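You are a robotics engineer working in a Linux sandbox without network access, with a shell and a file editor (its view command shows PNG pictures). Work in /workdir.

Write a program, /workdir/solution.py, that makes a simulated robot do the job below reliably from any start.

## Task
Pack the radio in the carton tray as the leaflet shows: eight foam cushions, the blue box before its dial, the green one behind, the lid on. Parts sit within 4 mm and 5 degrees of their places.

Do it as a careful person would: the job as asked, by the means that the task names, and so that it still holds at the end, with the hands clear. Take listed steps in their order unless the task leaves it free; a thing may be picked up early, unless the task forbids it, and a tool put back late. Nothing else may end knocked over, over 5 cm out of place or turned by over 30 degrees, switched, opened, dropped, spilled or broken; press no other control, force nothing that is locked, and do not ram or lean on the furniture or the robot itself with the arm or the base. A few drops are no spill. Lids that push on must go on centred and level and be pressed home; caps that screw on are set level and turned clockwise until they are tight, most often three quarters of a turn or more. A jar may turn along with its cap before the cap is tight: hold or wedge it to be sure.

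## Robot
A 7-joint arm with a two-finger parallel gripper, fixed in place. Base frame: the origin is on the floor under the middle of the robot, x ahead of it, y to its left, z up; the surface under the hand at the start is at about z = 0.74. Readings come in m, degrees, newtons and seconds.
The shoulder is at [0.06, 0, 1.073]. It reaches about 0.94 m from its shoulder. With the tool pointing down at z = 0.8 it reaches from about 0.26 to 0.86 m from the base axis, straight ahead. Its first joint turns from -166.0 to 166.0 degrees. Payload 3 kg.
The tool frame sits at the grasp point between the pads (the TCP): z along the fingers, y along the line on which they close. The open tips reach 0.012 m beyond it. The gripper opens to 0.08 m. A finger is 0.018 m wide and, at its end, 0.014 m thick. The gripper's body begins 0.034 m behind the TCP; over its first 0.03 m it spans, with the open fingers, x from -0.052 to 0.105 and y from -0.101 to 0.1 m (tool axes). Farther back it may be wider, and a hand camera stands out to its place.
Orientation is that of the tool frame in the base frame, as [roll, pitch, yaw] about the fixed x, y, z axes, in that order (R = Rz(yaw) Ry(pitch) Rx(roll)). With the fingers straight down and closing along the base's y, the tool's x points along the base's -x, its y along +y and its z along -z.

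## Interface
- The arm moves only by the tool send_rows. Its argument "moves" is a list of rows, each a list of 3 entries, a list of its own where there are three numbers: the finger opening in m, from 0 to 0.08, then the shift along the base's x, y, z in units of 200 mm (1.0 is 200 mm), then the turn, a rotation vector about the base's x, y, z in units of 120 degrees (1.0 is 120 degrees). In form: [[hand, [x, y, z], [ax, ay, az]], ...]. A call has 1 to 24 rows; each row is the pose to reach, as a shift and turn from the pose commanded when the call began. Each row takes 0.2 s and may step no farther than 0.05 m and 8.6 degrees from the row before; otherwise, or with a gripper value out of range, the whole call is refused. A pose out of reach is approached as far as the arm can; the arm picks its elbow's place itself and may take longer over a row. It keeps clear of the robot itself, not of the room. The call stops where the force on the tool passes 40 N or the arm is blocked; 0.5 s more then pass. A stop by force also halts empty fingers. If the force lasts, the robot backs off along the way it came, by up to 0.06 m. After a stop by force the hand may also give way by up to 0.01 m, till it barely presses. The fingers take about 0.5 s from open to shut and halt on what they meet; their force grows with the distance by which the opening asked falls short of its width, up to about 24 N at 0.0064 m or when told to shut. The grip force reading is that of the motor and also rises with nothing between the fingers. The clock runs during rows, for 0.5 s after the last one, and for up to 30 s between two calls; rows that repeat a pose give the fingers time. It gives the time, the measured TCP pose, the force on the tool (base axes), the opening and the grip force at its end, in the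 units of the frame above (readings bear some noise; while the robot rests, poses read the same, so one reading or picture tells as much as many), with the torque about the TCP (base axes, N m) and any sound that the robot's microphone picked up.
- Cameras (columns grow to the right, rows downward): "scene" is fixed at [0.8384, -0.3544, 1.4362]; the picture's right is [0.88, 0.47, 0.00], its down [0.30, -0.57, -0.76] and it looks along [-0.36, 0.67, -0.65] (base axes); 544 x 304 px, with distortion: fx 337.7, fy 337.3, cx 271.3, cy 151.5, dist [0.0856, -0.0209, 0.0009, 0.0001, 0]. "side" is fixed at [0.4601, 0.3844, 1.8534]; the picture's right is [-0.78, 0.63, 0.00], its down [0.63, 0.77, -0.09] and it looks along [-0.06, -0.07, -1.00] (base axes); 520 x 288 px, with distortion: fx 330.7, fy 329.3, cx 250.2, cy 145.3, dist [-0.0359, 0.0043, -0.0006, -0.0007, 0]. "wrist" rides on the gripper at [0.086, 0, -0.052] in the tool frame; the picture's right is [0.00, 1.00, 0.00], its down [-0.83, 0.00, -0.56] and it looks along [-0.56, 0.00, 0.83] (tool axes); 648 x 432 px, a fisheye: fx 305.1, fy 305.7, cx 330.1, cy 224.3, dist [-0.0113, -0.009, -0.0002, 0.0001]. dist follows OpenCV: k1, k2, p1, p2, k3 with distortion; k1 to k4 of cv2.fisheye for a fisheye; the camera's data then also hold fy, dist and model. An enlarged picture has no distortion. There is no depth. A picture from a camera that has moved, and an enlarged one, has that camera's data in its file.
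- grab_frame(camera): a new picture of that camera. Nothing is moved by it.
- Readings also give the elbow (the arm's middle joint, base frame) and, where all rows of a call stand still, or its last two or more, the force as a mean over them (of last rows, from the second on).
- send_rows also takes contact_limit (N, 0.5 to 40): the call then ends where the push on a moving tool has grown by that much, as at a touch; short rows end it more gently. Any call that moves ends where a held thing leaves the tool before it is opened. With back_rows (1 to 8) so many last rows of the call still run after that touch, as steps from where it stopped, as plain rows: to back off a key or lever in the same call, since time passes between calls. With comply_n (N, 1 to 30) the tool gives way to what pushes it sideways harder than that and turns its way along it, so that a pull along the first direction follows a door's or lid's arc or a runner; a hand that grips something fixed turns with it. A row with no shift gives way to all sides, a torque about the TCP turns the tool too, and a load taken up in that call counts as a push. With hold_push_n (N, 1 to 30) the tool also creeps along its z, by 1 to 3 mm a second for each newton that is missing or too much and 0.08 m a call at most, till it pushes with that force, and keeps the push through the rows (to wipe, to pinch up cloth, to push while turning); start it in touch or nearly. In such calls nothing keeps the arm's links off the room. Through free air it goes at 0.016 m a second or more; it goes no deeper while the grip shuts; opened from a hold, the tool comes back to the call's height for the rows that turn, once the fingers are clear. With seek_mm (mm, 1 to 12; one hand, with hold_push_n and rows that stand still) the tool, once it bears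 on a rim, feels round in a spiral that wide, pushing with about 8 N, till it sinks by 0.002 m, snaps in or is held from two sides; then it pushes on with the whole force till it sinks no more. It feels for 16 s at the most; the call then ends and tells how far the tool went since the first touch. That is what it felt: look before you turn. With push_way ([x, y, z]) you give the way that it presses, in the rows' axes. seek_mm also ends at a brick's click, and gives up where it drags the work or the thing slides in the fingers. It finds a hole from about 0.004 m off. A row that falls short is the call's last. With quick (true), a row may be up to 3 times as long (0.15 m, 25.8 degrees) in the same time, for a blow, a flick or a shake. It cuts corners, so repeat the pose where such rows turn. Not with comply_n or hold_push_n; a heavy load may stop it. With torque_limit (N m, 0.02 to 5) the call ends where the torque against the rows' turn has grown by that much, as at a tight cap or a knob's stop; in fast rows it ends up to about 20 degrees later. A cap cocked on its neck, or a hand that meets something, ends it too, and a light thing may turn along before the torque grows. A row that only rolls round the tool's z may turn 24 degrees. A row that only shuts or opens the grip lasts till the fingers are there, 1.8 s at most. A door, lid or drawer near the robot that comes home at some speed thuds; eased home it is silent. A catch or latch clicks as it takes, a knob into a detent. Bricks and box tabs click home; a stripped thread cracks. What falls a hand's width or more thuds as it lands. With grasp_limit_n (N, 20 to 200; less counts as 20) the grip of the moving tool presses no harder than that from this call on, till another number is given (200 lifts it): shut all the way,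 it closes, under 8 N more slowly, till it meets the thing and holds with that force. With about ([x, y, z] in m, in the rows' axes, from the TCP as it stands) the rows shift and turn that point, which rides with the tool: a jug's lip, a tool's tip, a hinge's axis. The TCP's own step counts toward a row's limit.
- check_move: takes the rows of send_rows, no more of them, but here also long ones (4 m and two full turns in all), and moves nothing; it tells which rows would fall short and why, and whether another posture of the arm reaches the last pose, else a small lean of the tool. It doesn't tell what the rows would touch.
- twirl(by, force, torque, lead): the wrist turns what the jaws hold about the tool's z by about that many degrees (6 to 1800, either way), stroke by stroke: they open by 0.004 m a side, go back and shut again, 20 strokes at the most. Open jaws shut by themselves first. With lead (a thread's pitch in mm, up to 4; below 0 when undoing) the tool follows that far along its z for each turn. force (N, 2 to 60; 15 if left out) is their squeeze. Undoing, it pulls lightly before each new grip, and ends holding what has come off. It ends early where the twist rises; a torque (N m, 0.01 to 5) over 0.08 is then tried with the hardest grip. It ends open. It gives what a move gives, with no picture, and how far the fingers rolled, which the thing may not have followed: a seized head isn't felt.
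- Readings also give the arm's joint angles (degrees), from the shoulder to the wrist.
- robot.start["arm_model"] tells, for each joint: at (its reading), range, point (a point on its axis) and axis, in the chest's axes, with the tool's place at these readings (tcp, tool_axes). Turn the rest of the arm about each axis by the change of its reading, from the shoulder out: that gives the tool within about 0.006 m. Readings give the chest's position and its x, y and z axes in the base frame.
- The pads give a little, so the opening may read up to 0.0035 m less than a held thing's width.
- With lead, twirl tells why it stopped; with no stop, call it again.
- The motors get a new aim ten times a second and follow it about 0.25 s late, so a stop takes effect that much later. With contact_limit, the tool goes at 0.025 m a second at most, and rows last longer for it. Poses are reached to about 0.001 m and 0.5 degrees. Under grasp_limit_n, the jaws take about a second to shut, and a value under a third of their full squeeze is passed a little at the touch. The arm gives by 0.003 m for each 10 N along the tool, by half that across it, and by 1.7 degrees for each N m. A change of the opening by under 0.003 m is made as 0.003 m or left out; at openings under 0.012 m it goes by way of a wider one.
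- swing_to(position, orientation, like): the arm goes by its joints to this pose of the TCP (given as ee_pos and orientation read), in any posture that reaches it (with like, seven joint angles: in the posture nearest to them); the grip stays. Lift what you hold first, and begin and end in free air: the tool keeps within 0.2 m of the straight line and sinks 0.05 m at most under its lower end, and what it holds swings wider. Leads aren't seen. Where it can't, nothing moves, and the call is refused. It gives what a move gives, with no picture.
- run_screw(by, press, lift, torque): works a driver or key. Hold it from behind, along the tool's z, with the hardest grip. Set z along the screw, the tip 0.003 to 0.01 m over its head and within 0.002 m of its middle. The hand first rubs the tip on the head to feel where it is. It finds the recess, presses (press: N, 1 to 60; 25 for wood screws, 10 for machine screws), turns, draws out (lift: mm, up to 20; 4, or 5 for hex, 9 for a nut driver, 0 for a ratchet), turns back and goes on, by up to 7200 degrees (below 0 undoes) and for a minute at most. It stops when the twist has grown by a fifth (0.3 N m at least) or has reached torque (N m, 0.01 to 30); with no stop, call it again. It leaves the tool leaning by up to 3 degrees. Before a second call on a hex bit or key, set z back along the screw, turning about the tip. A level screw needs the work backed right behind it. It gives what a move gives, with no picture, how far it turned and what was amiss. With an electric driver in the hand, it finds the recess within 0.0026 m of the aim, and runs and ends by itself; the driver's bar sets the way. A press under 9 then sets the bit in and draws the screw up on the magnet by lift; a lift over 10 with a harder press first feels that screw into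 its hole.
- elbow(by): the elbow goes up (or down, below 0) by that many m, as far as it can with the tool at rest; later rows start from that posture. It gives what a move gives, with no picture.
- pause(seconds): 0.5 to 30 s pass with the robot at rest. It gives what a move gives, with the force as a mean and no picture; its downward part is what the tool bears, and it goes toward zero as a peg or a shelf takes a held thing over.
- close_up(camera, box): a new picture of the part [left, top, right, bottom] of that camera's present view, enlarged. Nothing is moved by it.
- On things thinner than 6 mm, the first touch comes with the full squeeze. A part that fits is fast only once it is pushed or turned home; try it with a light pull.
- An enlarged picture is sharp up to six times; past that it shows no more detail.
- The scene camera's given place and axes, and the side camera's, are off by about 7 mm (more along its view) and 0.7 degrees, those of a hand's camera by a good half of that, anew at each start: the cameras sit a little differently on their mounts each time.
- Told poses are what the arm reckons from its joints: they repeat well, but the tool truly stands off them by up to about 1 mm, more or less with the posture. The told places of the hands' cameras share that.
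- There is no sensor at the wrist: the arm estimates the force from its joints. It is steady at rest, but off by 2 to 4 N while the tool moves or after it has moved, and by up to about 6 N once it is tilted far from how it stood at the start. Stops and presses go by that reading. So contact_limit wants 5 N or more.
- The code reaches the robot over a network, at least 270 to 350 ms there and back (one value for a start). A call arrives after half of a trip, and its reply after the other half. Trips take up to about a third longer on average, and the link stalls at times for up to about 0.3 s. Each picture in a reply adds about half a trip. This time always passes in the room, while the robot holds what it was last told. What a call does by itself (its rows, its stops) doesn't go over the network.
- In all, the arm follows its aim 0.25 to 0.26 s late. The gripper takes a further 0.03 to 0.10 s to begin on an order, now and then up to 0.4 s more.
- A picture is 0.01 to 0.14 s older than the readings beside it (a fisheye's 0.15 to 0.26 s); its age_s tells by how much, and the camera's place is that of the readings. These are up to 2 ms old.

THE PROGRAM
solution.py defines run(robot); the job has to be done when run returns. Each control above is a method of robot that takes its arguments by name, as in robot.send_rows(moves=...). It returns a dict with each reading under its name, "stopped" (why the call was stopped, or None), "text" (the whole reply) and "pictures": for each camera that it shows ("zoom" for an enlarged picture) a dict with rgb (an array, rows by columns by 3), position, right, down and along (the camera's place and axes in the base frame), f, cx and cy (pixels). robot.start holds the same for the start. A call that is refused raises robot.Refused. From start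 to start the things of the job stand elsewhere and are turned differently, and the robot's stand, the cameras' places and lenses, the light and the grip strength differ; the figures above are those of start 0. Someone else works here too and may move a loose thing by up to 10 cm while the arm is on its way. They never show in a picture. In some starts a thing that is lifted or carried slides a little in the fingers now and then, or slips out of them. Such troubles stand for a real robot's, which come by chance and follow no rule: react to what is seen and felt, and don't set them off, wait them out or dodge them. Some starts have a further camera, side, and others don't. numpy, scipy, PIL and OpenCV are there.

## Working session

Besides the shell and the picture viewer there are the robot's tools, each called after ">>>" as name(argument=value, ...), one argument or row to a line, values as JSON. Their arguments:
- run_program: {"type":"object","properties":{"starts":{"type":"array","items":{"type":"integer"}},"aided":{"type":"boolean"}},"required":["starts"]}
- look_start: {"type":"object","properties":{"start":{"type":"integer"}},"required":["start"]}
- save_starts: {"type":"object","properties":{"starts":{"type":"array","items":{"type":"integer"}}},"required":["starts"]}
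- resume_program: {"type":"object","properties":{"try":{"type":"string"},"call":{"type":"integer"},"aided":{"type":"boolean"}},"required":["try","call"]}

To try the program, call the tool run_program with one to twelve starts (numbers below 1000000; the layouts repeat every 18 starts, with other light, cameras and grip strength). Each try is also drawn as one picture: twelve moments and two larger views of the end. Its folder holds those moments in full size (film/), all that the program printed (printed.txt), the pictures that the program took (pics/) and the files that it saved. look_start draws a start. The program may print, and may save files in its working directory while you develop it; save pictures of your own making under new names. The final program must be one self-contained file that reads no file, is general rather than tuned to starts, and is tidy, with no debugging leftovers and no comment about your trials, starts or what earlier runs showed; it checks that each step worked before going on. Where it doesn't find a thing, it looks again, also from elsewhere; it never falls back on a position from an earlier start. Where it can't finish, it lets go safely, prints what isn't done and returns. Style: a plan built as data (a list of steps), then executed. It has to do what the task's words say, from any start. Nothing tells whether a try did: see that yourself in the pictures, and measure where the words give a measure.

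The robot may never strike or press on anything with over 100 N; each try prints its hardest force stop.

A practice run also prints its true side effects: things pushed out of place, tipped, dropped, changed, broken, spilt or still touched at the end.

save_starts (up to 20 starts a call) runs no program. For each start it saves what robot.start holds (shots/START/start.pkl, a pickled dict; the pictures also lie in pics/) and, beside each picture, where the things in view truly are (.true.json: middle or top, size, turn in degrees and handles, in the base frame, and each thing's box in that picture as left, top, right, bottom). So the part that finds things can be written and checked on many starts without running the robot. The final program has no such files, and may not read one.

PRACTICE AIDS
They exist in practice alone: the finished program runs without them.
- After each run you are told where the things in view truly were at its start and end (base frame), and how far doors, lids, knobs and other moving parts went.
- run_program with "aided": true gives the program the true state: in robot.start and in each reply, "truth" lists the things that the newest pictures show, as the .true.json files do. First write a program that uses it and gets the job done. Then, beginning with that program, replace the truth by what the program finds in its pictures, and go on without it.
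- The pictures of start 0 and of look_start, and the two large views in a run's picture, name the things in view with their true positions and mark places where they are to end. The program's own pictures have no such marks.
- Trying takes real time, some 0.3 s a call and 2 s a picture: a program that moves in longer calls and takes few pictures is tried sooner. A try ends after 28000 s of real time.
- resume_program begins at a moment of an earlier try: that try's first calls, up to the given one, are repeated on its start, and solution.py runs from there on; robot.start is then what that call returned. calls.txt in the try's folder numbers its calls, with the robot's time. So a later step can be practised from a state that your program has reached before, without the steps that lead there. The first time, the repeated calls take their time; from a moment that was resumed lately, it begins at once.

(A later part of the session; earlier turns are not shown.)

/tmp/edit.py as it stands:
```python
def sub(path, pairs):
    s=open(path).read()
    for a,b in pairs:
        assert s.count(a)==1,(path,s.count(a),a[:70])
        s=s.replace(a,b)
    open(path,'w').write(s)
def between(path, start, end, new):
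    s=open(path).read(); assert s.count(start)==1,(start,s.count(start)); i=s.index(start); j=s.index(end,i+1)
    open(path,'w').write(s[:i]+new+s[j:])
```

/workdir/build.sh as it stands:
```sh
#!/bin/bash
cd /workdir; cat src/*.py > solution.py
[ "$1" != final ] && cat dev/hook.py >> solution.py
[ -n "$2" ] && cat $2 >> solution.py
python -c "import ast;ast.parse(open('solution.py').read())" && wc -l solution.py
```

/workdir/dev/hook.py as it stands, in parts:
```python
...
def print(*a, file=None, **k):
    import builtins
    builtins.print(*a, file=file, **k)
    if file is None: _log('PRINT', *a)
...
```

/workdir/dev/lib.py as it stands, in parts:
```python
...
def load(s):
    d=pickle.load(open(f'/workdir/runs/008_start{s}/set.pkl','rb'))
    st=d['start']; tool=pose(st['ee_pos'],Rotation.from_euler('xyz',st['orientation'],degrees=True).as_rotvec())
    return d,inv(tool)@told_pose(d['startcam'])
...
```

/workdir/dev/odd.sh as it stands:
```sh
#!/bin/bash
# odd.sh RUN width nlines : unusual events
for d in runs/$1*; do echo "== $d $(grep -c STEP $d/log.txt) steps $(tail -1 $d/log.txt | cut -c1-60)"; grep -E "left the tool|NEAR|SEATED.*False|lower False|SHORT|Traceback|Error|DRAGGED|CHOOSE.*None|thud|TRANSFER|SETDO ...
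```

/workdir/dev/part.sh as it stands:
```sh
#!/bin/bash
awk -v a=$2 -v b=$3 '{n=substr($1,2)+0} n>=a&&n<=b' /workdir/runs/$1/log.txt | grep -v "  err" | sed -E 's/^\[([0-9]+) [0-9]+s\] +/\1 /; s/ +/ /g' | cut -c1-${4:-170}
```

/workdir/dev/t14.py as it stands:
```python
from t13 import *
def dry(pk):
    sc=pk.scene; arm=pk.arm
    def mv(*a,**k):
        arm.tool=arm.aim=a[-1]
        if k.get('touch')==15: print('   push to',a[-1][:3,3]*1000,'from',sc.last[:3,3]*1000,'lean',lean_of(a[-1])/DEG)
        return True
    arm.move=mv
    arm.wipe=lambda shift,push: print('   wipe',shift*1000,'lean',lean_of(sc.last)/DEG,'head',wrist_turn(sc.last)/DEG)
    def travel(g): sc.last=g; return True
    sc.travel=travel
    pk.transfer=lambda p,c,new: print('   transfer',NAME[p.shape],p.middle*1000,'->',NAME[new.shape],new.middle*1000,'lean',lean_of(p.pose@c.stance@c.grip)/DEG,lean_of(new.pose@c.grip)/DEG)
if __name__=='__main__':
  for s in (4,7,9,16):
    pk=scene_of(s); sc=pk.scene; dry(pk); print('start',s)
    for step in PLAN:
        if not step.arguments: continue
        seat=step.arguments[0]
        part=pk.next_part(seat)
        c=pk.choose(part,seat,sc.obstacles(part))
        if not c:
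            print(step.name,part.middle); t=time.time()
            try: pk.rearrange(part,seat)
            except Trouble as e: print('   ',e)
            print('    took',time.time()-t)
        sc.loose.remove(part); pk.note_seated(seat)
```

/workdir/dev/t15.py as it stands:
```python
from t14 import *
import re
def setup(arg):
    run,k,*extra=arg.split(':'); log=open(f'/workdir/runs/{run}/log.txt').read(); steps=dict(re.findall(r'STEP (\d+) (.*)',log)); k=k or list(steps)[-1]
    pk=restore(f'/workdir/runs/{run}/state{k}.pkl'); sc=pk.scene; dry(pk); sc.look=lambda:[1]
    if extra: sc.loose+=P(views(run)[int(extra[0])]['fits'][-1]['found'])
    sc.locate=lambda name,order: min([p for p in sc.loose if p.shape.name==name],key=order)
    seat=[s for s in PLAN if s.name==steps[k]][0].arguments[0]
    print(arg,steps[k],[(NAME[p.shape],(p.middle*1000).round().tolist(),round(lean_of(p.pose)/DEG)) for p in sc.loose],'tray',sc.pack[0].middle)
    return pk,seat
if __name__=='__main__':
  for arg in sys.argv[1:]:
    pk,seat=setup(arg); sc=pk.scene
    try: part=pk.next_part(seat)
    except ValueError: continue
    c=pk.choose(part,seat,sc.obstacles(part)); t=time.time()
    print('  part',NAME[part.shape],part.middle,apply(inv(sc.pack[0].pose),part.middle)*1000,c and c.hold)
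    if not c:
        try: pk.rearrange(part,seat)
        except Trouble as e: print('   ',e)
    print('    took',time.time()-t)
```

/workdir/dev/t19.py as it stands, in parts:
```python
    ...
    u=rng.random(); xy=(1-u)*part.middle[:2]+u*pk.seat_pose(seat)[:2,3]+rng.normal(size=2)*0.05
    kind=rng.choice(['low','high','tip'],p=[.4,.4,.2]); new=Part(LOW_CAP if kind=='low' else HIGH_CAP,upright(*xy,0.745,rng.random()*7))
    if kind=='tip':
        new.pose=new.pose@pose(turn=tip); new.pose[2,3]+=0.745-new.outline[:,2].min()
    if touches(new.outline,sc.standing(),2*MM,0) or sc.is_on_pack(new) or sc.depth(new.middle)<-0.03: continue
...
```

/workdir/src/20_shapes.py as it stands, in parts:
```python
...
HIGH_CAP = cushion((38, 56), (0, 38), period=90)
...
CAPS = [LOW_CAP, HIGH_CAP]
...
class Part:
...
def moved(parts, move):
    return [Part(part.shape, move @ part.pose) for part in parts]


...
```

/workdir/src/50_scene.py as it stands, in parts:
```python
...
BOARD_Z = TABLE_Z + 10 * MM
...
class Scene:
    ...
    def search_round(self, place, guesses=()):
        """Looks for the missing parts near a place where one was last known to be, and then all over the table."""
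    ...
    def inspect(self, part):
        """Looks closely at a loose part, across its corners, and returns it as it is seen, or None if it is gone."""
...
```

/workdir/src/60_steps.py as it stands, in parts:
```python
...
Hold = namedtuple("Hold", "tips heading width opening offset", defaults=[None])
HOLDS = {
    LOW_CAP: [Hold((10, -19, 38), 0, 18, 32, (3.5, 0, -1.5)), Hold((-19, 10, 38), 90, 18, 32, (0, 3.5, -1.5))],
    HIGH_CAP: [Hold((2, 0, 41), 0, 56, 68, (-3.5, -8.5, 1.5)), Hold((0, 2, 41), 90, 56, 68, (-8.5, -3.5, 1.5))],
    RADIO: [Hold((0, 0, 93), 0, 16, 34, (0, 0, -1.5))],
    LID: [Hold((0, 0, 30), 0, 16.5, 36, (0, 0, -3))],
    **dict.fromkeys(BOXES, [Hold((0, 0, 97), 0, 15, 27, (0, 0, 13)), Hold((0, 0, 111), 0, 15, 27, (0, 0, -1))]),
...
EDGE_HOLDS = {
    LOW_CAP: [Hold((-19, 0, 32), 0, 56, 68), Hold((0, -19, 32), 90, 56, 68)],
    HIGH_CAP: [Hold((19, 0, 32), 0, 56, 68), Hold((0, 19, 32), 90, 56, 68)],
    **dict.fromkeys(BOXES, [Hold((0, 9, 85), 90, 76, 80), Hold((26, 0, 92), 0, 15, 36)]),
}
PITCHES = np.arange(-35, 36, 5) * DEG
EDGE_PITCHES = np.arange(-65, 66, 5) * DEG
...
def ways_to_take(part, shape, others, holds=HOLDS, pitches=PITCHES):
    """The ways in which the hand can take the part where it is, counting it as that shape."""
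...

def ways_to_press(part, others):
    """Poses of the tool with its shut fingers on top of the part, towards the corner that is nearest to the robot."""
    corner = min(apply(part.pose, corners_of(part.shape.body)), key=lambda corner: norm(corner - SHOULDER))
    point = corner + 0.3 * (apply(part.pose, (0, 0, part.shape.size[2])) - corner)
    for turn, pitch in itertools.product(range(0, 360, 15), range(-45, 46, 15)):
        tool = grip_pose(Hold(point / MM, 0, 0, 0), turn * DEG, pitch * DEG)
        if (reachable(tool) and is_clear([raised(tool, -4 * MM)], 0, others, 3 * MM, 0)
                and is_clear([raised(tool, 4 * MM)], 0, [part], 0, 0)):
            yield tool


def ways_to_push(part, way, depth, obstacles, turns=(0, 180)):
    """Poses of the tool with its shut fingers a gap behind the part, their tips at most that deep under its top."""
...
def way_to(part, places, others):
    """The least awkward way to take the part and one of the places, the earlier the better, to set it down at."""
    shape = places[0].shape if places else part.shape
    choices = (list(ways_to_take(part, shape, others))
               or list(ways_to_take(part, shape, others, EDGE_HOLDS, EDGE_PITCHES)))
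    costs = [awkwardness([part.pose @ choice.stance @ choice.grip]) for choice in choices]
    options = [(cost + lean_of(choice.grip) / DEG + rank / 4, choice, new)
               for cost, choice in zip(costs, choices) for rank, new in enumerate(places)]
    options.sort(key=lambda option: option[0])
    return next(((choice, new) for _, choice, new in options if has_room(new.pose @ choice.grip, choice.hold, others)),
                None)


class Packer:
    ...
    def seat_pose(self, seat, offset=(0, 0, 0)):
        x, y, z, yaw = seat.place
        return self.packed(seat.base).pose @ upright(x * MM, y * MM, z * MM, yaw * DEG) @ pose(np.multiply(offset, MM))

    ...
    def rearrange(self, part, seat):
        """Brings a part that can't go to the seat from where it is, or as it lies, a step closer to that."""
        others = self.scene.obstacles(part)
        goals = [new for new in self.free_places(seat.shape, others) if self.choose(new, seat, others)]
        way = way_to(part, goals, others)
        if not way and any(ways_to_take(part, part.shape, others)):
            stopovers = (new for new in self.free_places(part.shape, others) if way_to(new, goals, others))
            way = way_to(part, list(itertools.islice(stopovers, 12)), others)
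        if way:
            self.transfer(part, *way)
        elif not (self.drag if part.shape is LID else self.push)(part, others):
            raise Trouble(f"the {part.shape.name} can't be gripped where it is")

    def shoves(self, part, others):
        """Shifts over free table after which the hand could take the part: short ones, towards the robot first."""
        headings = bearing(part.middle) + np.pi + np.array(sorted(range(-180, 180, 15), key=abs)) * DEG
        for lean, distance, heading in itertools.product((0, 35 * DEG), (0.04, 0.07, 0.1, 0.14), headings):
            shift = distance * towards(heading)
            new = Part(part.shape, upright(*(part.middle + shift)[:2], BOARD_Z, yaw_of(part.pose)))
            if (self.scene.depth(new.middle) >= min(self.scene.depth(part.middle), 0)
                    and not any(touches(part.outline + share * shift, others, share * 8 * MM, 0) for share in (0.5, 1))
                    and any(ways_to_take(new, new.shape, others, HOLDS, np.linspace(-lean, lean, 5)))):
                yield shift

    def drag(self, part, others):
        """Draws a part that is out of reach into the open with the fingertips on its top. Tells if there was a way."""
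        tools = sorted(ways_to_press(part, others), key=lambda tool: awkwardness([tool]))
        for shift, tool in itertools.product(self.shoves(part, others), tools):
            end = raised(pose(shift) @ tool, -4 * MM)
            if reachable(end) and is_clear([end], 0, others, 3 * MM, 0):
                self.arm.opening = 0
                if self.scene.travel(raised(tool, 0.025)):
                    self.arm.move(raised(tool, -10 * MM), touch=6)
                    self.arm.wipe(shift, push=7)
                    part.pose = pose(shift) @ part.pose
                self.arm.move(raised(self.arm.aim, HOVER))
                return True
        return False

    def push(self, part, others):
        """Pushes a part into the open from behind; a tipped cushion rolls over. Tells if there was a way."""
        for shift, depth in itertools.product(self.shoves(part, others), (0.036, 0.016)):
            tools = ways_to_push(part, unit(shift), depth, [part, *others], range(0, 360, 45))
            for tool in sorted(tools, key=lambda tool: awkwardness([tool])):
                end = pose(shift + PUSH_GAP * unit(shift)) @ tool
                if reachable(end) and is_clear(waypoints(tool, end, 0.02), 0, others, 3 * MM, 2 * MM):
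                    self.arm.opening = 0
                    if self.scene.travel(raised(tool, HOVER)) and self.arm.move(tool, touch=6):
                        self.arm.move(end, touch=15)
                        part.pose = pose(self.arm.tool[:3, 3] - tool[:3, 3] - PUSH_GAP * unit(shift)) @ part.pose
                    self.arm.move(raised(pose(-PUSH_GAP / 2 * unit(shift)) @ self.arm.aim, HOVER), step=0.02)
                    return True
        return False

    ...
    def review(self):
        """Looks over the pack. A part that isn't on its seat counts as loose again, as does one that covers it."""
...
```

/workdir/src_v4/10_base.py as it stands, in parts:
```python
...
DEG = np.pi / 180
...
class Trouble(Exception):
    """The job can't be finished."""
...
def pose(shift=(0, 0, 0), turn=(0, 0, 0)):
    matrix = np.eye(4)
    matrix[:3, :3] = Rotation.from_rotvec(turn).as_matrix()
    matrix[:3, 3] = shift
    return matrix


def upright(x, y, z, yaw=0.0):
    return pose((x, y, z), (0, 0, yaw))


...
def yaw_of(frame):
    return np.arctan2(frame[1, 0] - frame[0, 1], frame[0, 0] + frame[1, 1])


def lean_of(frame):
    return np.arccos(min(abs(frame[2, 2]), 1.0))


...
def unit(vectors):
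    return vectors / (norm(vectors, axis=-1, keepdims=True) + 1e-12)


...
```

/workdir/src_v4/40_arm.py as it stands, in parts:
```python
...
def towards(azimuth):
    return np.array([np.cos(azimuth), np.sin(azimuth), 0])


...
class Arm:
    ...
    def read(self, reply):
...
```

```bash
cd /workdir && grep -E "STEP" runs/028_start6/log.txt | awk '{n=substr($1,2)+0} n>=400&&n<=500'; cd dev; python - <<'E'
from t15 import *
import pickle
st=pickle.load(open('/workdir/runs/028_start6/state17.pkl','rb')); print(st.keys(), type(st['racks']), [(n,(p[:3,3]*1000).round().tolist(),round(lean_of(p)/DEG)) for n,p in st['loose']], len(st.get('vacated',[])), st['arm'].keys())
E
```

```text
[406 1006s] STEP 17 high cushion 2
[430 1083s] STEP 18 high cushion 2
dict_keys(['call', 'mount', 'skew', 'loose', 'pack', 'racks', 'vacated', 'dial', 'arm', 'seated']) <class 'dict'> [('lid', [765.0, 209.0, 752.0], 0), ('high', [168.0, 692.0, 751.0], 0), ('high', [299.0, 692.0, 749.0], 0), ('high', [226.0, 624.0, 749.0], 0)] 12 dict_keys(['tool', 'width', 'force', 'elbow', 'stopped', 'aim', 'agreed', 'opening', 'loaded'])
```

```bash
cd /workdir && cat > /tmp/x.py <<'E'
RESUME='/workdir/runs/028_start6/state18.pkl'
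def _try_push(packer, seat):
    sc = packer.scene
    for _ in range(3):
        tipped = [p for p in sc.loose if lean_of(p.pose) > 20 * DEG]
        if not tipped: break
        part = sc.inspect(tipped[0])
        if part and lean_of(part.pose) > 20 * DEG:
            packer.rearrange(part, seat); packer.review()
    raise Trouble('dev stop')
_S['override'] = {'high cushion 2': _try_push}
E
./build.sh dev /tmp/x.py
```

```text
1631 solution.py
```

>>> resume_program(
  try="028_start6",
  call=430,
  aided=true,
)

```text
start 6: the program ran to its end; ended at 1148 s after 26 calls; force stops 0; side effects: none; picture: runs/035_start6/film.png
truly, at the start (base frame, m): shallow carton tray middle [0.46, 0.366, 0.757], turned -88.0 degrees; foam cushion cap middle [0.093, 0.628, 0.777], turned -49.0 degrees; foam cushion cap middle [0.153, 0.559, 0.777], turned 41.0 degrees; foam cushion cap middle [0.213, 0.49, 0.777], turned 131.0 degrees; foam cushion cap middle [0.289, 0.555, 0.777], turned -139.0 degrees; foam cushion cap middle [0.228, 0.625, 0.777], turned 173.0 degrees; foam cushion cap middle [0.168, 0.694, 0.777], turned -93.0 degrees; foam cushion cap middle [0.304, 0.69, 0.777], turned -1.0 degrees; foam cushion cap middle [0.364, 0.621, 0.777], turned 85.0 degrees; red table radio middle [0.59, 0.133, 0.802], turned -61.0 degrees; blue lead box middle [0.677, 0.034, 0.811], turned 39.0 degrees; green aerial box middle [0.704, 0.0, 0.811], turned 39.0 degrees; carton lid with a handle middle [0.766, 0.21, 0.773], turned -51.0 degrees; board for foam cushions middle [0.243, 0.638, 0.744], turned -49.0 degrees
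truly, at the end (base frame, m): shallow carton tray middle [0.46, 0.363, 0.757], turned -88.0 degrees; foam cushion cap middle [0.417, 0.29, 0.772], turned 2.0 degrees; foam cushion cap middle [0.412, 0.432, 0.772], turned -88.0 degrees; foam cushion cap middle [0.504, 0.435, 0.772], turned -178.0 degrees; foam cushion cap middle [0.509, 0.294, 0.772], turned 92.0 degrees; foam cushion cap middle [0.284, 0.552, 0.777], turned -139.0 degrees; foam cushion cap middle [0.168, 0.694, 0.777], turned -94.0 degrees; foam cushion cap middle [0.304, 0.692, 0.777], turned -4.0 degrees; foam cushion cap middle [0.414, 0.431, 0.842], turned -164.0 degrees; red table radio middle [0.461, 0.362, 0.815], turned -88.0 degrees; blue lead box middle [0.396, 0.36, 0.804], turned 92.0 degrees; green aerial box middle [0.525, 0.365, 0.804], turned 93.0 degrees; carton lid with a handle middle [0.766, 0.21, 0.773], turned -51.0 degrees; board for the radio middle [0.714, 0.155, 0.755], turned -51.0 degrees; leaflet for the packed radio middle [0.679, 0.624, 0.873], turned -45.0 degrees
Stopped because dev stop. Not done: high cushion 2, high cushion 3, high cushion 4, lid
```

```bash
cd /workdir && dev/part.sh 035_start6 0 100 190 | grep -v -E "is_seated|see_group"
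```

```text
1 STEP 1 high cushion 2
5 v1+2 inspect highx1 0.74/264 moved [-0.3 -0.3 0.5][-0.8 0.3 -0.3] vs [ 0.1 0.3 -0.4] yaw 14.7 tilt 54.6/125
5 TRANSFER high [278. 618. 774.] -> high lean 37 head -106
8 v3 pick highx1 0.86/68 moved [-0.3 0.1 0.1][ 0. 0. -0.2] vs [ 0.3 0.1 -0.3] yaw 14.6 tilt 54.5/125
11 fingers 0 -> 25.5 F [-0.9 0. 1.5]
12 SETDOWN [284.2 552.5 750. ] lean 35 head -72
15 v4 see_held highx1 0.77/90 moved [-2.8 0.8 0.7][-2.6 -0.3 -1.6] 
17 STOP row 1: touch [282. 550.9 805.9] F [-0.6, -0.3, 0.4] w 0.0251
23 PRINT Stopped because dev stop. Not done: high cushion 2, high cushion 3, high cushion 4, lid
24 SCORE low 0.7/0,0.6/0,0.8/0,0.7/0,175.0/39,357.5/6,281.1/6 high 2.8 radio 1.4/0 blue 1.2/0 green 0.4/1 lid 356.2/37
24 END real 66 cpu 15
```

```bash
cd /workdir && sed -i 's/packer.rearrange(part, seat); packer.review()/packer.push(part, sc.obstacles(part)); packer.review()/' /tmp/x.py && ./build.sh dev /tmp/x.py
```

```text
1631 solution.py
```

>>> resume_program(
  try="028_start6",
  call=430,
  aided=true,
)

```text
start 6: the program ran to its end; ended at 1195 s after 43 calls; force stops 0; side effects: none; picture: runs/036_start6/film.png
truly, at the start (base frame, m): shallow carton tray middle [0.46, 0.366, 0.757], turned -88.0 degrees; foam cushion cap middle [0.093, 0.628, 0.777], turned -49.0 degrees; foam cushion cap middle [0.153, 0.559, 0.777], turned 41.0 degrees; foam cushion cap middle [0.213, 0.49, 0.777], turned 131.0 degrees; foam cushion cap middle [0.289, 0.555, 0.777], turned -139.0 degrees; foam cushion cap middle [0.228, 0.625, 0.777], turned 173.0 degrees; foam cushion cap middle [0.168, 0.694, 0.777], turned -93.0 degrees; foam cushion cap middle [0.304, 0.69, 0.777], turned -1.0 degrees; foam cushion cap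 middle [0.364, 0.621, 0.777], turned 85.0 degrees; red table radio middle [0.59, 0.133, 0.802], turned -61.0 degrees; blue lead box middle [0.677, 0.034, 0.811], turned 39.0 degrees; green aerial box middle [0.704, 0.0, 0.811], turned 39.0 degrees; carton lid with a handle middle [0.766, 0.21, 0.773], turned -51.0 degrees; board for foam cushions middle [0.243, 0.638, 0.744], turned -49.0 degrees
truly, at the end (base frame, m): shallow carton tray middle [0.46, 0.363, 0.757], turned -88.0 degrees; foam cushion cap middle [0.417, 0.29, 0.772], turned 2.0 degrees; foam cushion cap middle [0.504, 0.435, 0.772], turned -178.0 degrees; foam cushion cap middle [0.509, 0.294, 0.772], turned 92.0 degrees; foam cushion cap middle [0.247, 0.563, 0.774], turned 145.0 degrees; foam cushion cap middle [0.168, 0.694, 0.777], turned -94.0 degrees; foam cushion cap middle [0.304, 0.691, 0.777], turned -4.0 degrees; foam cushion cap middle [0.414, 0.431, 0.842], turned -164.0 degrees; red table radio middle [0.461, 0.362, 0.815], turned -88.0 degrees; blue lead box middle [0.396, 0.36, 0.804], turned 92.0 degrees; green aerial box middle [0.525, 0.365, 0.804], turned 93.0 degrees; carton lid with a handle middle [0.766, 0.21, 0.773], turned -51.0 degrees; board for the radio middle [0.714, 0.155, 0.755], turned -51.0 degrees; leaflet for the packed radio middle [0.679, 0.624, 0.873], turned -45.0 degrees
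Stopped because dev stop. Not done: high cushion 2, high cushion 3, high cushion 4, lid
```

```bash
cd /workdir && dev/part.sh 036_start6 0 100 190 | grep -v -E "is_seated|see_group"
```

```text
1 STEP 1 high cushion 2
5 v1+2 inspect highx1 0.73/264 moved [-0.3 -0.3 0.4][-0.8 0.5 -0.2] vs [ 0.1 0.4 -0.5] yaw 14.8 tilt 54.7/125
5 DRAGGED from high [278.1 618.4 773.5] tilt 55
9 DRAGGED to True [248.1 592.8 773.4] lean 0
17 v5+6 inspect highx1 0.74/266 moved [ -6.1 -4.6 -10.3][-0.5 -0.7 0.9] vs [ 0.3 0.7 -0.4] yaw 15.1 tilt 54.6/125
17 DRAGGED from high [258.3 600.7 773.6] tilt 55
20 STOP row 3: touch [259.9 601.3 823.7] F [-1.7, -0.2, 1.9] w 0.0
21 DRAGGED to True [249.2 568.9 779.2] lean 0
24 send_rows JOINTS [138.3, -39.9, -98.0, 120.6, -34.8, 59.6, -78.8] [0.272, -0.0801, 1.308]
25 elbow JOINTS [153.9, -16.3, -118.5, 122.4, -5.6, 51.9, -98.9] [0.206, 0.009, 1.3651]
27 send_rows JOINTS [133.3, -2.8, -99.6, 112.0, 7.5, 70.0, -106.2] [0.139, 0.0341, 1.3881]
32 v9+10 inspect highx1 0.81/233 moved [ 2.6 -11.2 -18.1][ 2.4 2.1 -2.6] vs [ 0.2 -0.1 -0.3] yaw 14.9 tilt 54.4/125
32 DRAGGED from high [254.2 589.9 773.7] tilt 54
36 DRAGGED to True [241.3 551.8 773.7] lean 0
40 PRINT Stopped because dev stop. Not done: high cushion 2, high cushion 3, high cushion 4, lid
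41 SCORE low 0.7/0,0.8/0,0.7/0,210.1/37T125,357.5/6,280.2/6 high 2.8 radio 1.4/0 blue 1.2/0 green 0.4/1 lid 356.2/37
41 END real 81 cpu 8
```

```bash
cd /workdir && python - <<'E'
import sys; sys.path.insert(0,'/tmp')
from edit import *
F='src/60_steps.py'
sub(F,[("""    HIGH_CAP: [Hold((19, 0, 32), 0, 56, 68), Hold((0, 19, 32), 90, 56, 68)],""","""    HIGH_CAP: [Hold((19, 0, 32), 0, 56, 68), Hold((0, 19, 32), 90, 56, 68), Hold((-19, 0, 32), 0, 56, 68)],"""),
("""def ways_to_press(part, others):""","""def ways_to_lift(part, shape, others):
    \"\"\"The usual ways to take the part as that shape or, if there are none, those by an edge.\"\"\"
    return list(ways_to_take(part, shape, others)) or list(ways_to_take(part, shape, others, EDGE_HOLDS, EDGE_PITCHES))


def ways_to_press(part, others):"""),
("""    shape = places[0].shape if places else part.shape
    choices = (list(ways_to_take(part, shape, others))
               or list(ways_to_take(part, shape, others, EDGE_HOLDS, EDGE_PITCHES)))
""","""    choices = ways_to_lift(part, places[0].shape, others) if places else []
"""),
("if not way and any(ways_to_take(part, part.shape, others)):","if not way and ways_to_lift(part, part.shape, others):"),
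("""        for lean, distance, heading in itertools.product((0, 35 * DEG), (0.04, 0.07, 0.1, 0.14), headings):
            shift = distance * towards(heading)
            new = Part(part.shape, upright(*(part.middle + shift)[:2], BOARD_Z, yaw_of(part.pose)))
""","""        grips = (HOLDS, [0]), (HOLDS, PITCHES[1::3]), (EDGE_HOLDS, EDGE_PITCHES[1::3])
        for grip, distance, heading in itertools.product(grips, (0.04, 0.07, 0.1, 0.14), headings):
            shift = distance * towards(heading)
            new, = moved([part], pose(shift))
"""),
("any(ways_to_take(new, new.shape, others, HOLDS, np.linspace(-lean, lean, 5)))):","any(ways_to_take(new, new.shape, others, *grip))):"),
("""        for shift, tool in itertools.product(self.shoves(part, others), tools):
""","""        for shift, tool in ((shift, tool) for shift in self.shoves(part, others) for tool in tools):
"""),
("""        for shift, depth in itertools.product(self.shoves(part, others), (0.036, 0.016)):
            tools = ways_to_push(part, unit(shift), depth, [part, *others], range(0, 360, 45))
""","""        for shift in self.shoves(part, others):
            tools = ways_to_push(part, unit(shift), 0.036, [part, *others], range(0, 360, 45))
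"""),
("Pushes a part into the open from behind; a tipped cushion rolls over. Tells if there was a way.","Pushes a part into the open from behind. Tells if there was a way."),
])
sub('dev/t19.py',[("0.745-new.outline","rng.choice([0.740,0.749])-new.outline"),("p=[.4,.4,.2]","p=[.2,.2,.6]")])
E
cd dev; python t14.py;  export OMP_NUM_THREADS=1 OPENBLAS_NUM_THREADS=1; (python t19.py 2 400 > /tmp/e.txt 2>&1 & python t19.py 3 400 > /tmp/o.txt 2>&1; wait); cat /tmp/e.txt /tmp/o.txt | sed 's/np.str_//g' | cut -c1-330
```

```text
start 4
start 7
lid [0.93 0.19 0.76]
   wipe [-97.75 -21.08   0.  ] lean 15.000000000000018 head -29.90547011662025
    took 0.32660841941833496
start 9
lid [0.92 0.19 0.76]
   wipe [-97.74 -21.15   0.  ] lean 15.000000000000018 head -30.158787636208306
    took 0.3208048343658447
start 16
lid [0.9  0.23 0.76]
   wipe [-96.55 -26.04   0.  ] lean 15.000000000000018 head 12.321946929961321
    took 0.3696582317352295
push 0 low cushion 2 tip r=0.55 rel tray [  8. 162.] nearest 123
NONE 13 low cushion 3 tip r=0.60 rel tray [ 71. 287.] nearest 95
NONE 1 low cushion 2 high r=0.68 rel tray [-202.  105.] nearest 77
push 6 low cushion 2 tip r=0.60 rel tray [-187. -185.] nearest 92
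NONE 16 high cushion 4 high r=0.80 rel tray [-58. 112.] nearest 68
push 2 high cushion 2 tip r=0.69 rel tray [-164.   -8.] nearest 109
NONE 9 high cushion 4 tip r=0.60 rel tray [-32. 128.] nearest 84
[((('high'), 'NONE'), 2), ((('high'), 'direct'), 4), ((('high'), 'transfer'), 3), ((('low'), 'direct'), 4), ((('low'), 'transfer'), 10), ((('tip'), 'NONE'), 2), ((('tip'), 'direct'), 3), ((('tip'), 'push'), 3), ((('tip'), 'transfer'), 17)]
push 9 low cushion 3 tip r=0.53 rel tray [-109.  223.] nearest 136
push 2 low cushion 3 tip r=0.65 rel tray [-159.  -19.] nearest 85
push 17 high cushion 2 tip r=0.71 rel tray [-182.  188.] nearest 102
push 3 low cushion 1 tip r=0.67 rel tray [  21. -137.] nearest 74
push 17 high cushion 4 tip r=0.75 rel tray [-182.  147.] nearest 148
push 8 low cushion 4 tip r=0.54 rel tray [337. 274.] nearest 76
push 1 high cushion 4 tip r=0.67 rel tray [-232.   62.] nearest 188
push 17 high cushion 2 tip r=0.74 rel tray [-164.  138.] nearest 128
push 11 high cushion 1 tip r=0.66 rel tray [225.  67.] nearest 123
[((('high'), 'direct'), 7), ((('high'), 'transfer'), 13), ((('low'), 'direct'), 6), ((('low'), 'transfer'), 6), ((('tip'), 'direct'), 5), ((('tip'), 'push'), 9), ((('tip'), 'transfer'), 11)]
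```

```bash
cd /workdir && cat > /tmp/x.py <<'E'
RESUME='/workdir/runs/034_start52/state17.pkl'
def _after_drop(packer, seat):
    sc = packer.scene; _S['override'] = {}
    packer.arm.read(packer.arm.robot.start); packer.arm.aim = packer.arm.tool.copy(); packer.arm.opening = 0.068
    sc.loose = [p for p in sc.loose if p.shape not in CAPS]
    sc.search_round(packer.arm.tool[:3, 3], [Part(seat.shape, packer.seat_pose(seat))]); packer.review()
_S['override'] = {'high cushion 4': _after_drop}
E
./build.sh dev /tmp/x.py; sed -n '375,381p' runs/034_start52/calls.txt
```

```text
1631 solution.py
375 877.5 s send_rows
376 878.7 s send_rows
377 879.8 s send_rows
378 881.4 s send_rows
379 886.3 s send_rows
380 888.6 s send_rows
381 888.9 s grab_frame
```

>>> resume_program(
  try="034_start52",
  call=378,
  aided=true,
)

```text
start 52: the program ran to its end; ended at 1214 s after 132 calls; force stops 0; side effects: none; picture: runs/037_start52/film.png
truly, at the start (base frame, m): shallow carton tray middle [0.633, 0.4, 0.757], turned -44.0 degrees; foam cushion cap middle [0.286, 0.572, 0.777], turned -51.0 degrees; foam cushion cap middle [0.344, 0.5, 0.777], turned 39.0 degrees; foam cushion cap middle [0.402, 0.429, 0.777], turned 129.0 degrees; foam cushion cap middle [0.479, 0.492, 0.777], turned -141.0 degrees; foam cushion cap middle [0.421, 0.564, 0.777], turned 171.0 degrees; foam cushion cap middle [0.363, 0.635, 0.777], turned -95.0 degrees; foam cushion cap middle [0.499, 0.627, 0.777], turned -3.0 degrees; foam cushion cap middle [0.557, 0.555, 0.777], turned 83.0 degrees; red table radio middle [0.706, 0.138, 0.802], turned -28.0 degrees; blue lead box middle [0.827, 0.042, 0.811], turned 45.0 degrees; green aerial box middle [0.858, 0.011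, 0.811], turned 45.0 degrees; carton lid with a handle middle [0.898, 0.226, 0.773], turned -45.0 degrees
truly, at the end (base frame, m): shallow carton tray middle [0.632, 0.401, 0.757], turned -43.0 degrees; foam cushion cap middle [0.652, 0.318, 0.772], turned 47.0 degrees; foam cushion cap middle [0.549, 0.416, 0.772], turned -43.0 degrees; foam cushion cap middle [0.612, 0.483, 0.772], turned -133.0 degrees; foam cushion cap middle [0.715, 0.385, 0.772], turned 137.0 degrees; foam cushion cap middle [0.55, 0.417, 0.842], turned -11.0 degrees; foam cushion cap middle [0.652, 0.32, 0.842], turned 102.0 degrees; foam cushion cap middle [0.612, 0.483, 0.842], turned -97.0 degrees; foam cushion cap middle [0.715, 0.386, 0.842], turned -171.0 degrees; red table radio middle [0.632, 0.401, 0.815], turned 137.0 degrees; blue lead box middle [0.676, 0.449, 0.804], turned 136.0 degrees; green aerial box middle [0.588, 0.352, 0.804], turned 137.0 degrees; carton lid with a handle middle [0.633, 0.401, 0.872], turned 136.0 degrees; board for the radio middle [0.852, 0.166, 0.755], turned -45.0 degrees; leaflet for the packed radio middle [0.845, 0.607, 0.873], turned -44.0 degrees; board for foam cushions middle [0.437, 0.576, 0.744], turned -51.0 degrees
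```

```bash
cd /workdir && dev/odd.sh 037 170 30; echo "RESUME='/workdir/runs/034_start53/state20.pkl'" > /tmp/x.py; ./build.sh dev /tmp/x.py
```

```text
== runs/037_start52 6 steps [130 1213s] END real 315 cpu 43
[8 897s] NEAR [645. 314. 987.] [('shallo', [632, 401, 757], 0), ('foam c', [652, 318, 772], 0), ('foam c', [715, 385, 772], 0), ('foam c', [615, 367, 880], 90), ('foam c'
[12 929s] SEATED False green (0, 64.5, -18, 180)
[17 940s] SEATED False green (0, 64.5, -18, 180)
[21 950s] TRANSFER high [613. 368. 880.] -> high lean 0 head -33
[27 962s] SETDOWN [478.6 497.  750. ] lean 0 head -116
[95 1124s] CHOOSE lid (0, 0, 85.5, 0) None
[95 1124s] DRAGGED from lid [896.5 228.3 762.4] tilt 0
[99 1140s] DRAGGED to True [796.5 227.9 762.4] lean 0
[130 1213s] SCORE low 1.1/0,0.5/0,0.6/0,1.3/0 high 1.8,1.2,0.6,0.4 radio 0.0/0 blue  0.6/1 green 1.5/0 lid 1.0/1
1625 solution.py
```

>>> resume_program(
  try="034_start53",
  call=479,
  aided=true,
)

```text
start 53: the program ran to its end; ended at 1991 s after 237 calls; force stops 0; side effects: none; picture: runs/038_start53/film.png
truly, at the start (base frame, m): shallow carton tray middle [0.521, 0.489, 0.757], turned -9.0 degrees; foam cushion cap middle [0.106, 0.692, 0.777], turned -53.0 degrees; foam cushion cap middle [0.161, 0.618, 0.777], turned 37.0 degrees; foam cushion cap middle [0.216, 0.545, 0.777], turned 127.0 degrees; foam cushion cap middle [0.296, 0.605, 0.777], turned -143.0 degrees; foam cushion cap middle [0.241, 0.678, 0.777], turned 169.0 degrees; foam cushion cap middle [0.186, 0.752, 0.777], turned -97.0 degrees; foam cushion cap middle [0.321, 0.739, 0.777], turned -5.0 degrees; foam cushion cap middle [0.376, 0.665, 0.777], turned 81.0 degrees; red table radio middle [0.588, 0.209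, 0.802], turned -53.0 degrees; blue lead box middle [0.659, 0.114, 0.811], turned 37.0 degrees; green aerial box middle [0.685, 0.079, 0.811], turned 37.0 degrees; carton lid with a handle middle [0.755, 0.285, 0.773], turned -53.0 degrees
truly, at the end (base frame, m): shallow carton tray middle [0.519, 0.489, 0.757], turned -9.0 degrees; foam cushion cap middle [0.582, 0.433, 0.772], turned 81.0 degrees; foam cushion cap middle [0.442, 0.455, 0.772], turned 81.0 degrees; foam cushion cap middle [0.455, 0.545, 0.772], turned -99.0 degrees; foam cushion cap middle [0.596, 0.524, 0.772], turned -99.0 degrees; foam cushion cap middle [0.595, 0.522, 0.842], turned -99.0 degrees; foam cushion cap middle [0.441, 0.455, 0.842], turned 3.0 degrees; foam cushion cap middle [0.455, 0.545, 0.842], turned -12.0 degrees; foam cushion cap middle [0.616, 0.586, 0.779], turned -90.0 degrees; red table radio middle [0.518, 0.489, 0.815], turned 171.0 degrees; blue lead box middle [0.527, 0.554, 0.804], turned -9.0 degrees; green aerial box middle [0.507, 0.426, 0.804], turned -9.0 degrees; carton lid with a handle middle [0.758, 0.284, 0.773], turned -54.0 degrees
Stopped because no cushion is to be seen. Not done: high cushion 4, lid
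```

```bash
cd /workdir && dev/odd.sh 038 170 30
```

```text
== runs/038_start53 6 steps [226 1990s] END real 1506 cpu 935
[5 1186s] TRANSFER lid [671. 408. 787.] -> lid lean 22 head -8
[11 1198s] SETDOWN [756.1 284.3 750. ] lean 10 head 59
[22 1224s] SEATED False high (-70.1, -45.1, 52, 0)
[28 1238s] SEATED False high (-70.1, -45.1, 52, 0)
[39 1264s] NEAR [595. 524. 842.] [('shallo', [519, 489, 757], 0), ('foam c', [582, 434, 772], 0), ('foam c', [596, 524, 772], 90), ('foam c', [640, 419, 776], 158), ('foa
[93 1471s] NEAR [580. 435. 842.] [('shallo', [519, 489, 757], 0), ('foam c', [582, 434, 772], 0), ('foam c', [596, 524, 772], 90), ('foam c', [640, 419, 776], 158), ('red
[151 1710s] NEAR [648. 416. 764.] [('foam c', [582, 434, 772], 0), ('foam c', [596, 524, 772], 90), ('foam c', [640, 419, 776], 158)]
[178 1810s] STOP row 5: the held thing left the tool [589.8 525.5 866.8] F [-0.6, 0.0, 1.7] w 0.0482
[225 1958s] PRINT Stopped because no cushion is to be seen. Not done: high cushion 4, lid
[226 1990s] SCORE low 0.6/0,0.5/0,1.2/0,0.8/0,66.1/9T41 high 1.9,0.8,1.2 radio 1.0/0 blue  2.3/0 green 2.2/0 lid 330.1/45
```

```bash
cd /workdir && dev/part.sh 038_start53 0 230 140 | grep -v -E "is_seated|see_group|adopt highx1 0.[0-4]|adopt lowx1 0.[0-4]|discover" | head -60
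```

```text
1 STEP 1 high cushion 4
5 v1+2 inspect lidx1 0.70/348 moved [-0. -0.8 0.2][-0.1 0. 0. ] vs [-0.7 0.7 -0.4] yaw 0.2 tilt 19.4/19
5 TRANSFER lid [671. 408. 787.] -> lid lean 22 head -8
7 v3 pick lidx1 0.80/94 moved [0. 0.1 0.2][ 0. -0. 0.] vs [-0.6 0.7 -0.3] yaw 0.2 tilt 19.3/19
10 fingers 0 -> 15.8 F [-0.1 -0.1 -0.6]
11 SETDOWN [756.1 284.3 750. ] lean 10 head 59
14 v4 see_held lidx1 0.62/74 moved [-0.2 0.4 -0.1][ 0.6 -0.1 0.3] vs [-0.9 0.3 0.3] yaw -0.2 tilt 0.5/0
16 STOP row 1: touch [757.8 284.4 791.9] F [0.0, -0.1, -0.7] w 0.0158
22 SEATED False high (-70.1, -45.1, 52, 0)
26 elbow JOINTS [71.9, 29.3, -20.5, 101.0, -26.8, 40.6, 83.0] [0.1558, 0.2021, 1.3109]
28 SEATED False high (-70.1, -45.1, 52, 0)
28 STEP 2 high cushion 1
32 v9+10 inspect lowx1 0.06/190 moved [13.1 26.4 -3.2][ -0. -1.7 -91.9] vs [-17.8 -24.7 66.5] yaw -3.2 tilt 1.5/90
39 v11+12+13 adopt highx1 0.76/187 moved [ 0.6 -0. 2.1][ 0.1 -2.9 1.1] vs [ 7.6 -2.5 -11.8] yaw 0.2 tilt 3.0/158
39 NEAR [595. 524. 842.] [('shallo', [519, 489, 757], 0), ('foam c', [582, 434, 772], 0), ('foam c', [596, 524, 772], 90), ('foam c', [640, 
43 STEP 3 high cushion 1
47 v16+17 inspect lowx1 0.03/230 moved [14.8 11.2 -3.5][ 0.4 -2.2 -4.8] vs [-10.4 16.2 66.2] yaw -5.1 tilt 2.2/0
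93 NEAR [580. 435. 842.] [('shallo', [519, 489, 757], 0), ('foam c', [582, 434, 772], 0), ('foam c', [596, 524, 772], 90), ('foam c', [640, 
99 elbow JOINTS [19.8, 24.5, 22.6, 100.7, 0.8, 55.9, -86.0] [0.2379, 0.0979, 1.3289]
100 STEP 4 high cushion 1
105 v42+43 inspect highx1 0.30/239 moved [-0.6 -0.8 -0.7][ -1.3 0.5 -89.6] vs [ 8.1 -2.9 -12.5] yaw 0.6 tilt 1.9/158
112 v44+45+46 adopt highx1 0.51/334 moved [ 1.5 1.1 -4.8][-0.4 3.7 -2.9] vs [ 3.6 -1.2 -4.8] yaw -3.0 tilt 3.7/158
151 NEAR [648. 416. 764.] [('foam c', [582, 434, 772], 0), ('foam c', [596, 524, 772], 90), ('foam c', [640, 419, 776], 158)]
157 elbow JOINTS [17.4, 24.9, 25.2, 100.6, -0.4, 56.0, -85.5] [0.2408, 0.094, 1.3279]
158 STEP 5 high cushion 1
163 v68+69 inspect highx1 0.82/250 moved [-13. -0.7 6.2][ -27.4 0.8 -175.5] vs [-0.2 0.7 0.3] yaw -0.7 tilt 21.5/158
163 CHOOSE high (-70.1, -45.1, 52, 0) ((2, 0, 41), 'head -116 pitch 0')
166 v70 pick highx1 0.84/122 moved [-0.9 -0.3 -0. ][ 0.2 -0. 0.4] vs [ 0.8 0.6 -0. ] yaw -0.2 tilt 21.5/158
169 fingers 0 -> 29.7 F [-2.3 0.5 1.9]
173 v71 see_held highx1 0.69/130 moved [-0.1 1.1 -0.1][-0. -0.1 -0.1] 
175 lower True [-0.2 0. -0.3][0.1 0.3 0.2] [-0.8 -0.2 0.5]
178 STOP row 5: the held thing left the tool [589.8 525.5 866.8] F [-0.6, 0.0, 1.7] w 0.0482
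186 STEP 6 high cushion 4
225 PRINT Stopped because no cushion is to be seen. Not done: high cushion 4, lid
226 SCORE low 0.6/0,0.5/0,1.2/0,0.8/0,66.1/9T41 high 1.9,0.8,1.2 radio 1.0/0 blue 2.3/0 green 2.2/0 lid 330.1/45
226 END real 1506 cpu 935
```

View /workdir/runs/038_start53/film.png

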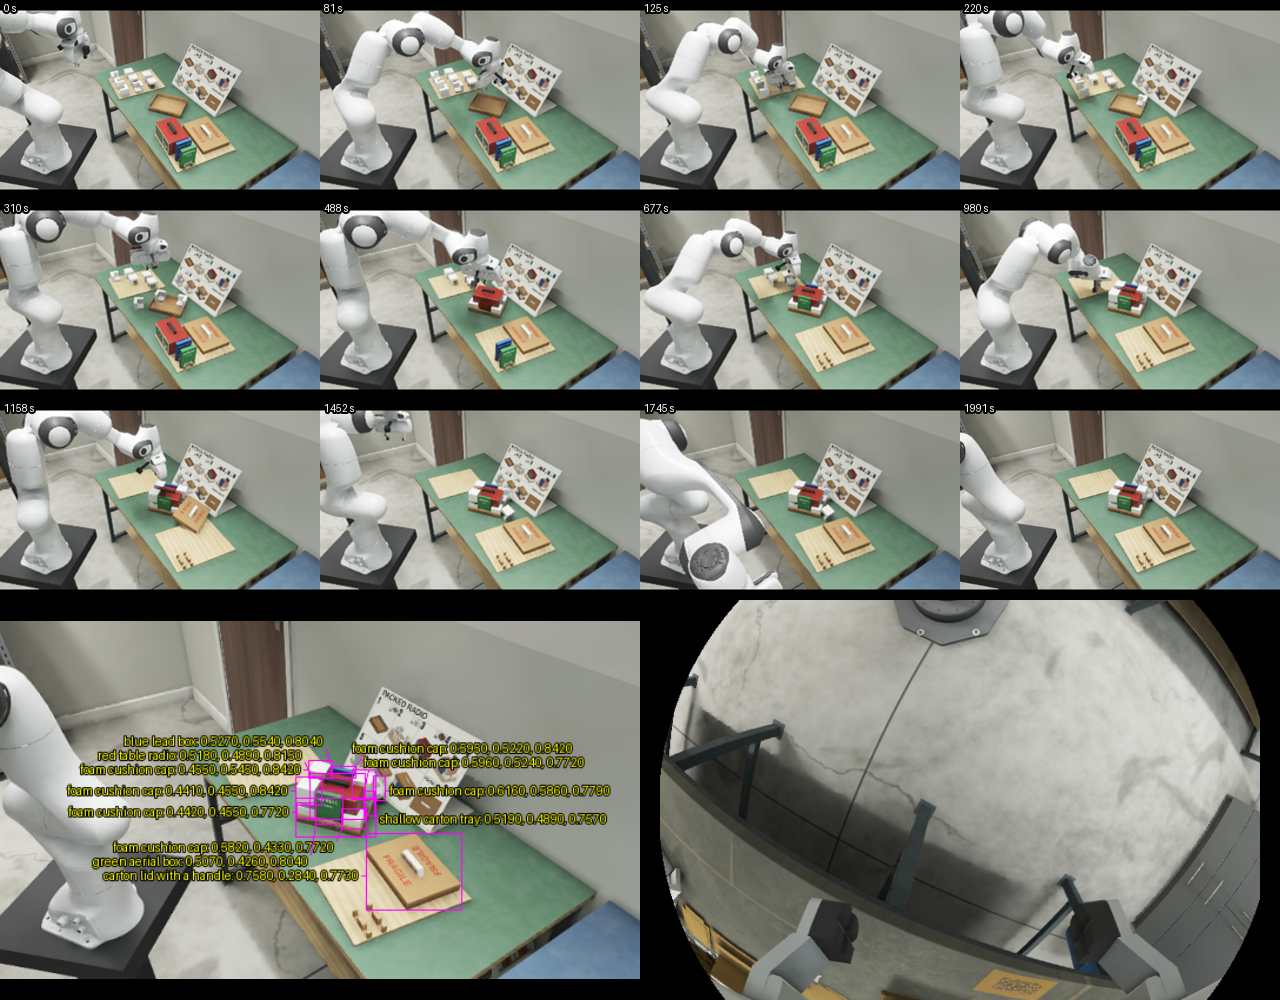

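```bash
cd /workdir && rm -rf src_v4 && cp -r src src_v4 && echo "_S['meddle']=_dropper(dict(radio=0.8,blue=0.5,green=0.5,lid=0.6))" > /tmp/x.py; ./build.sh dev /tmp/x.py
```

```text
1625 solution.py
```

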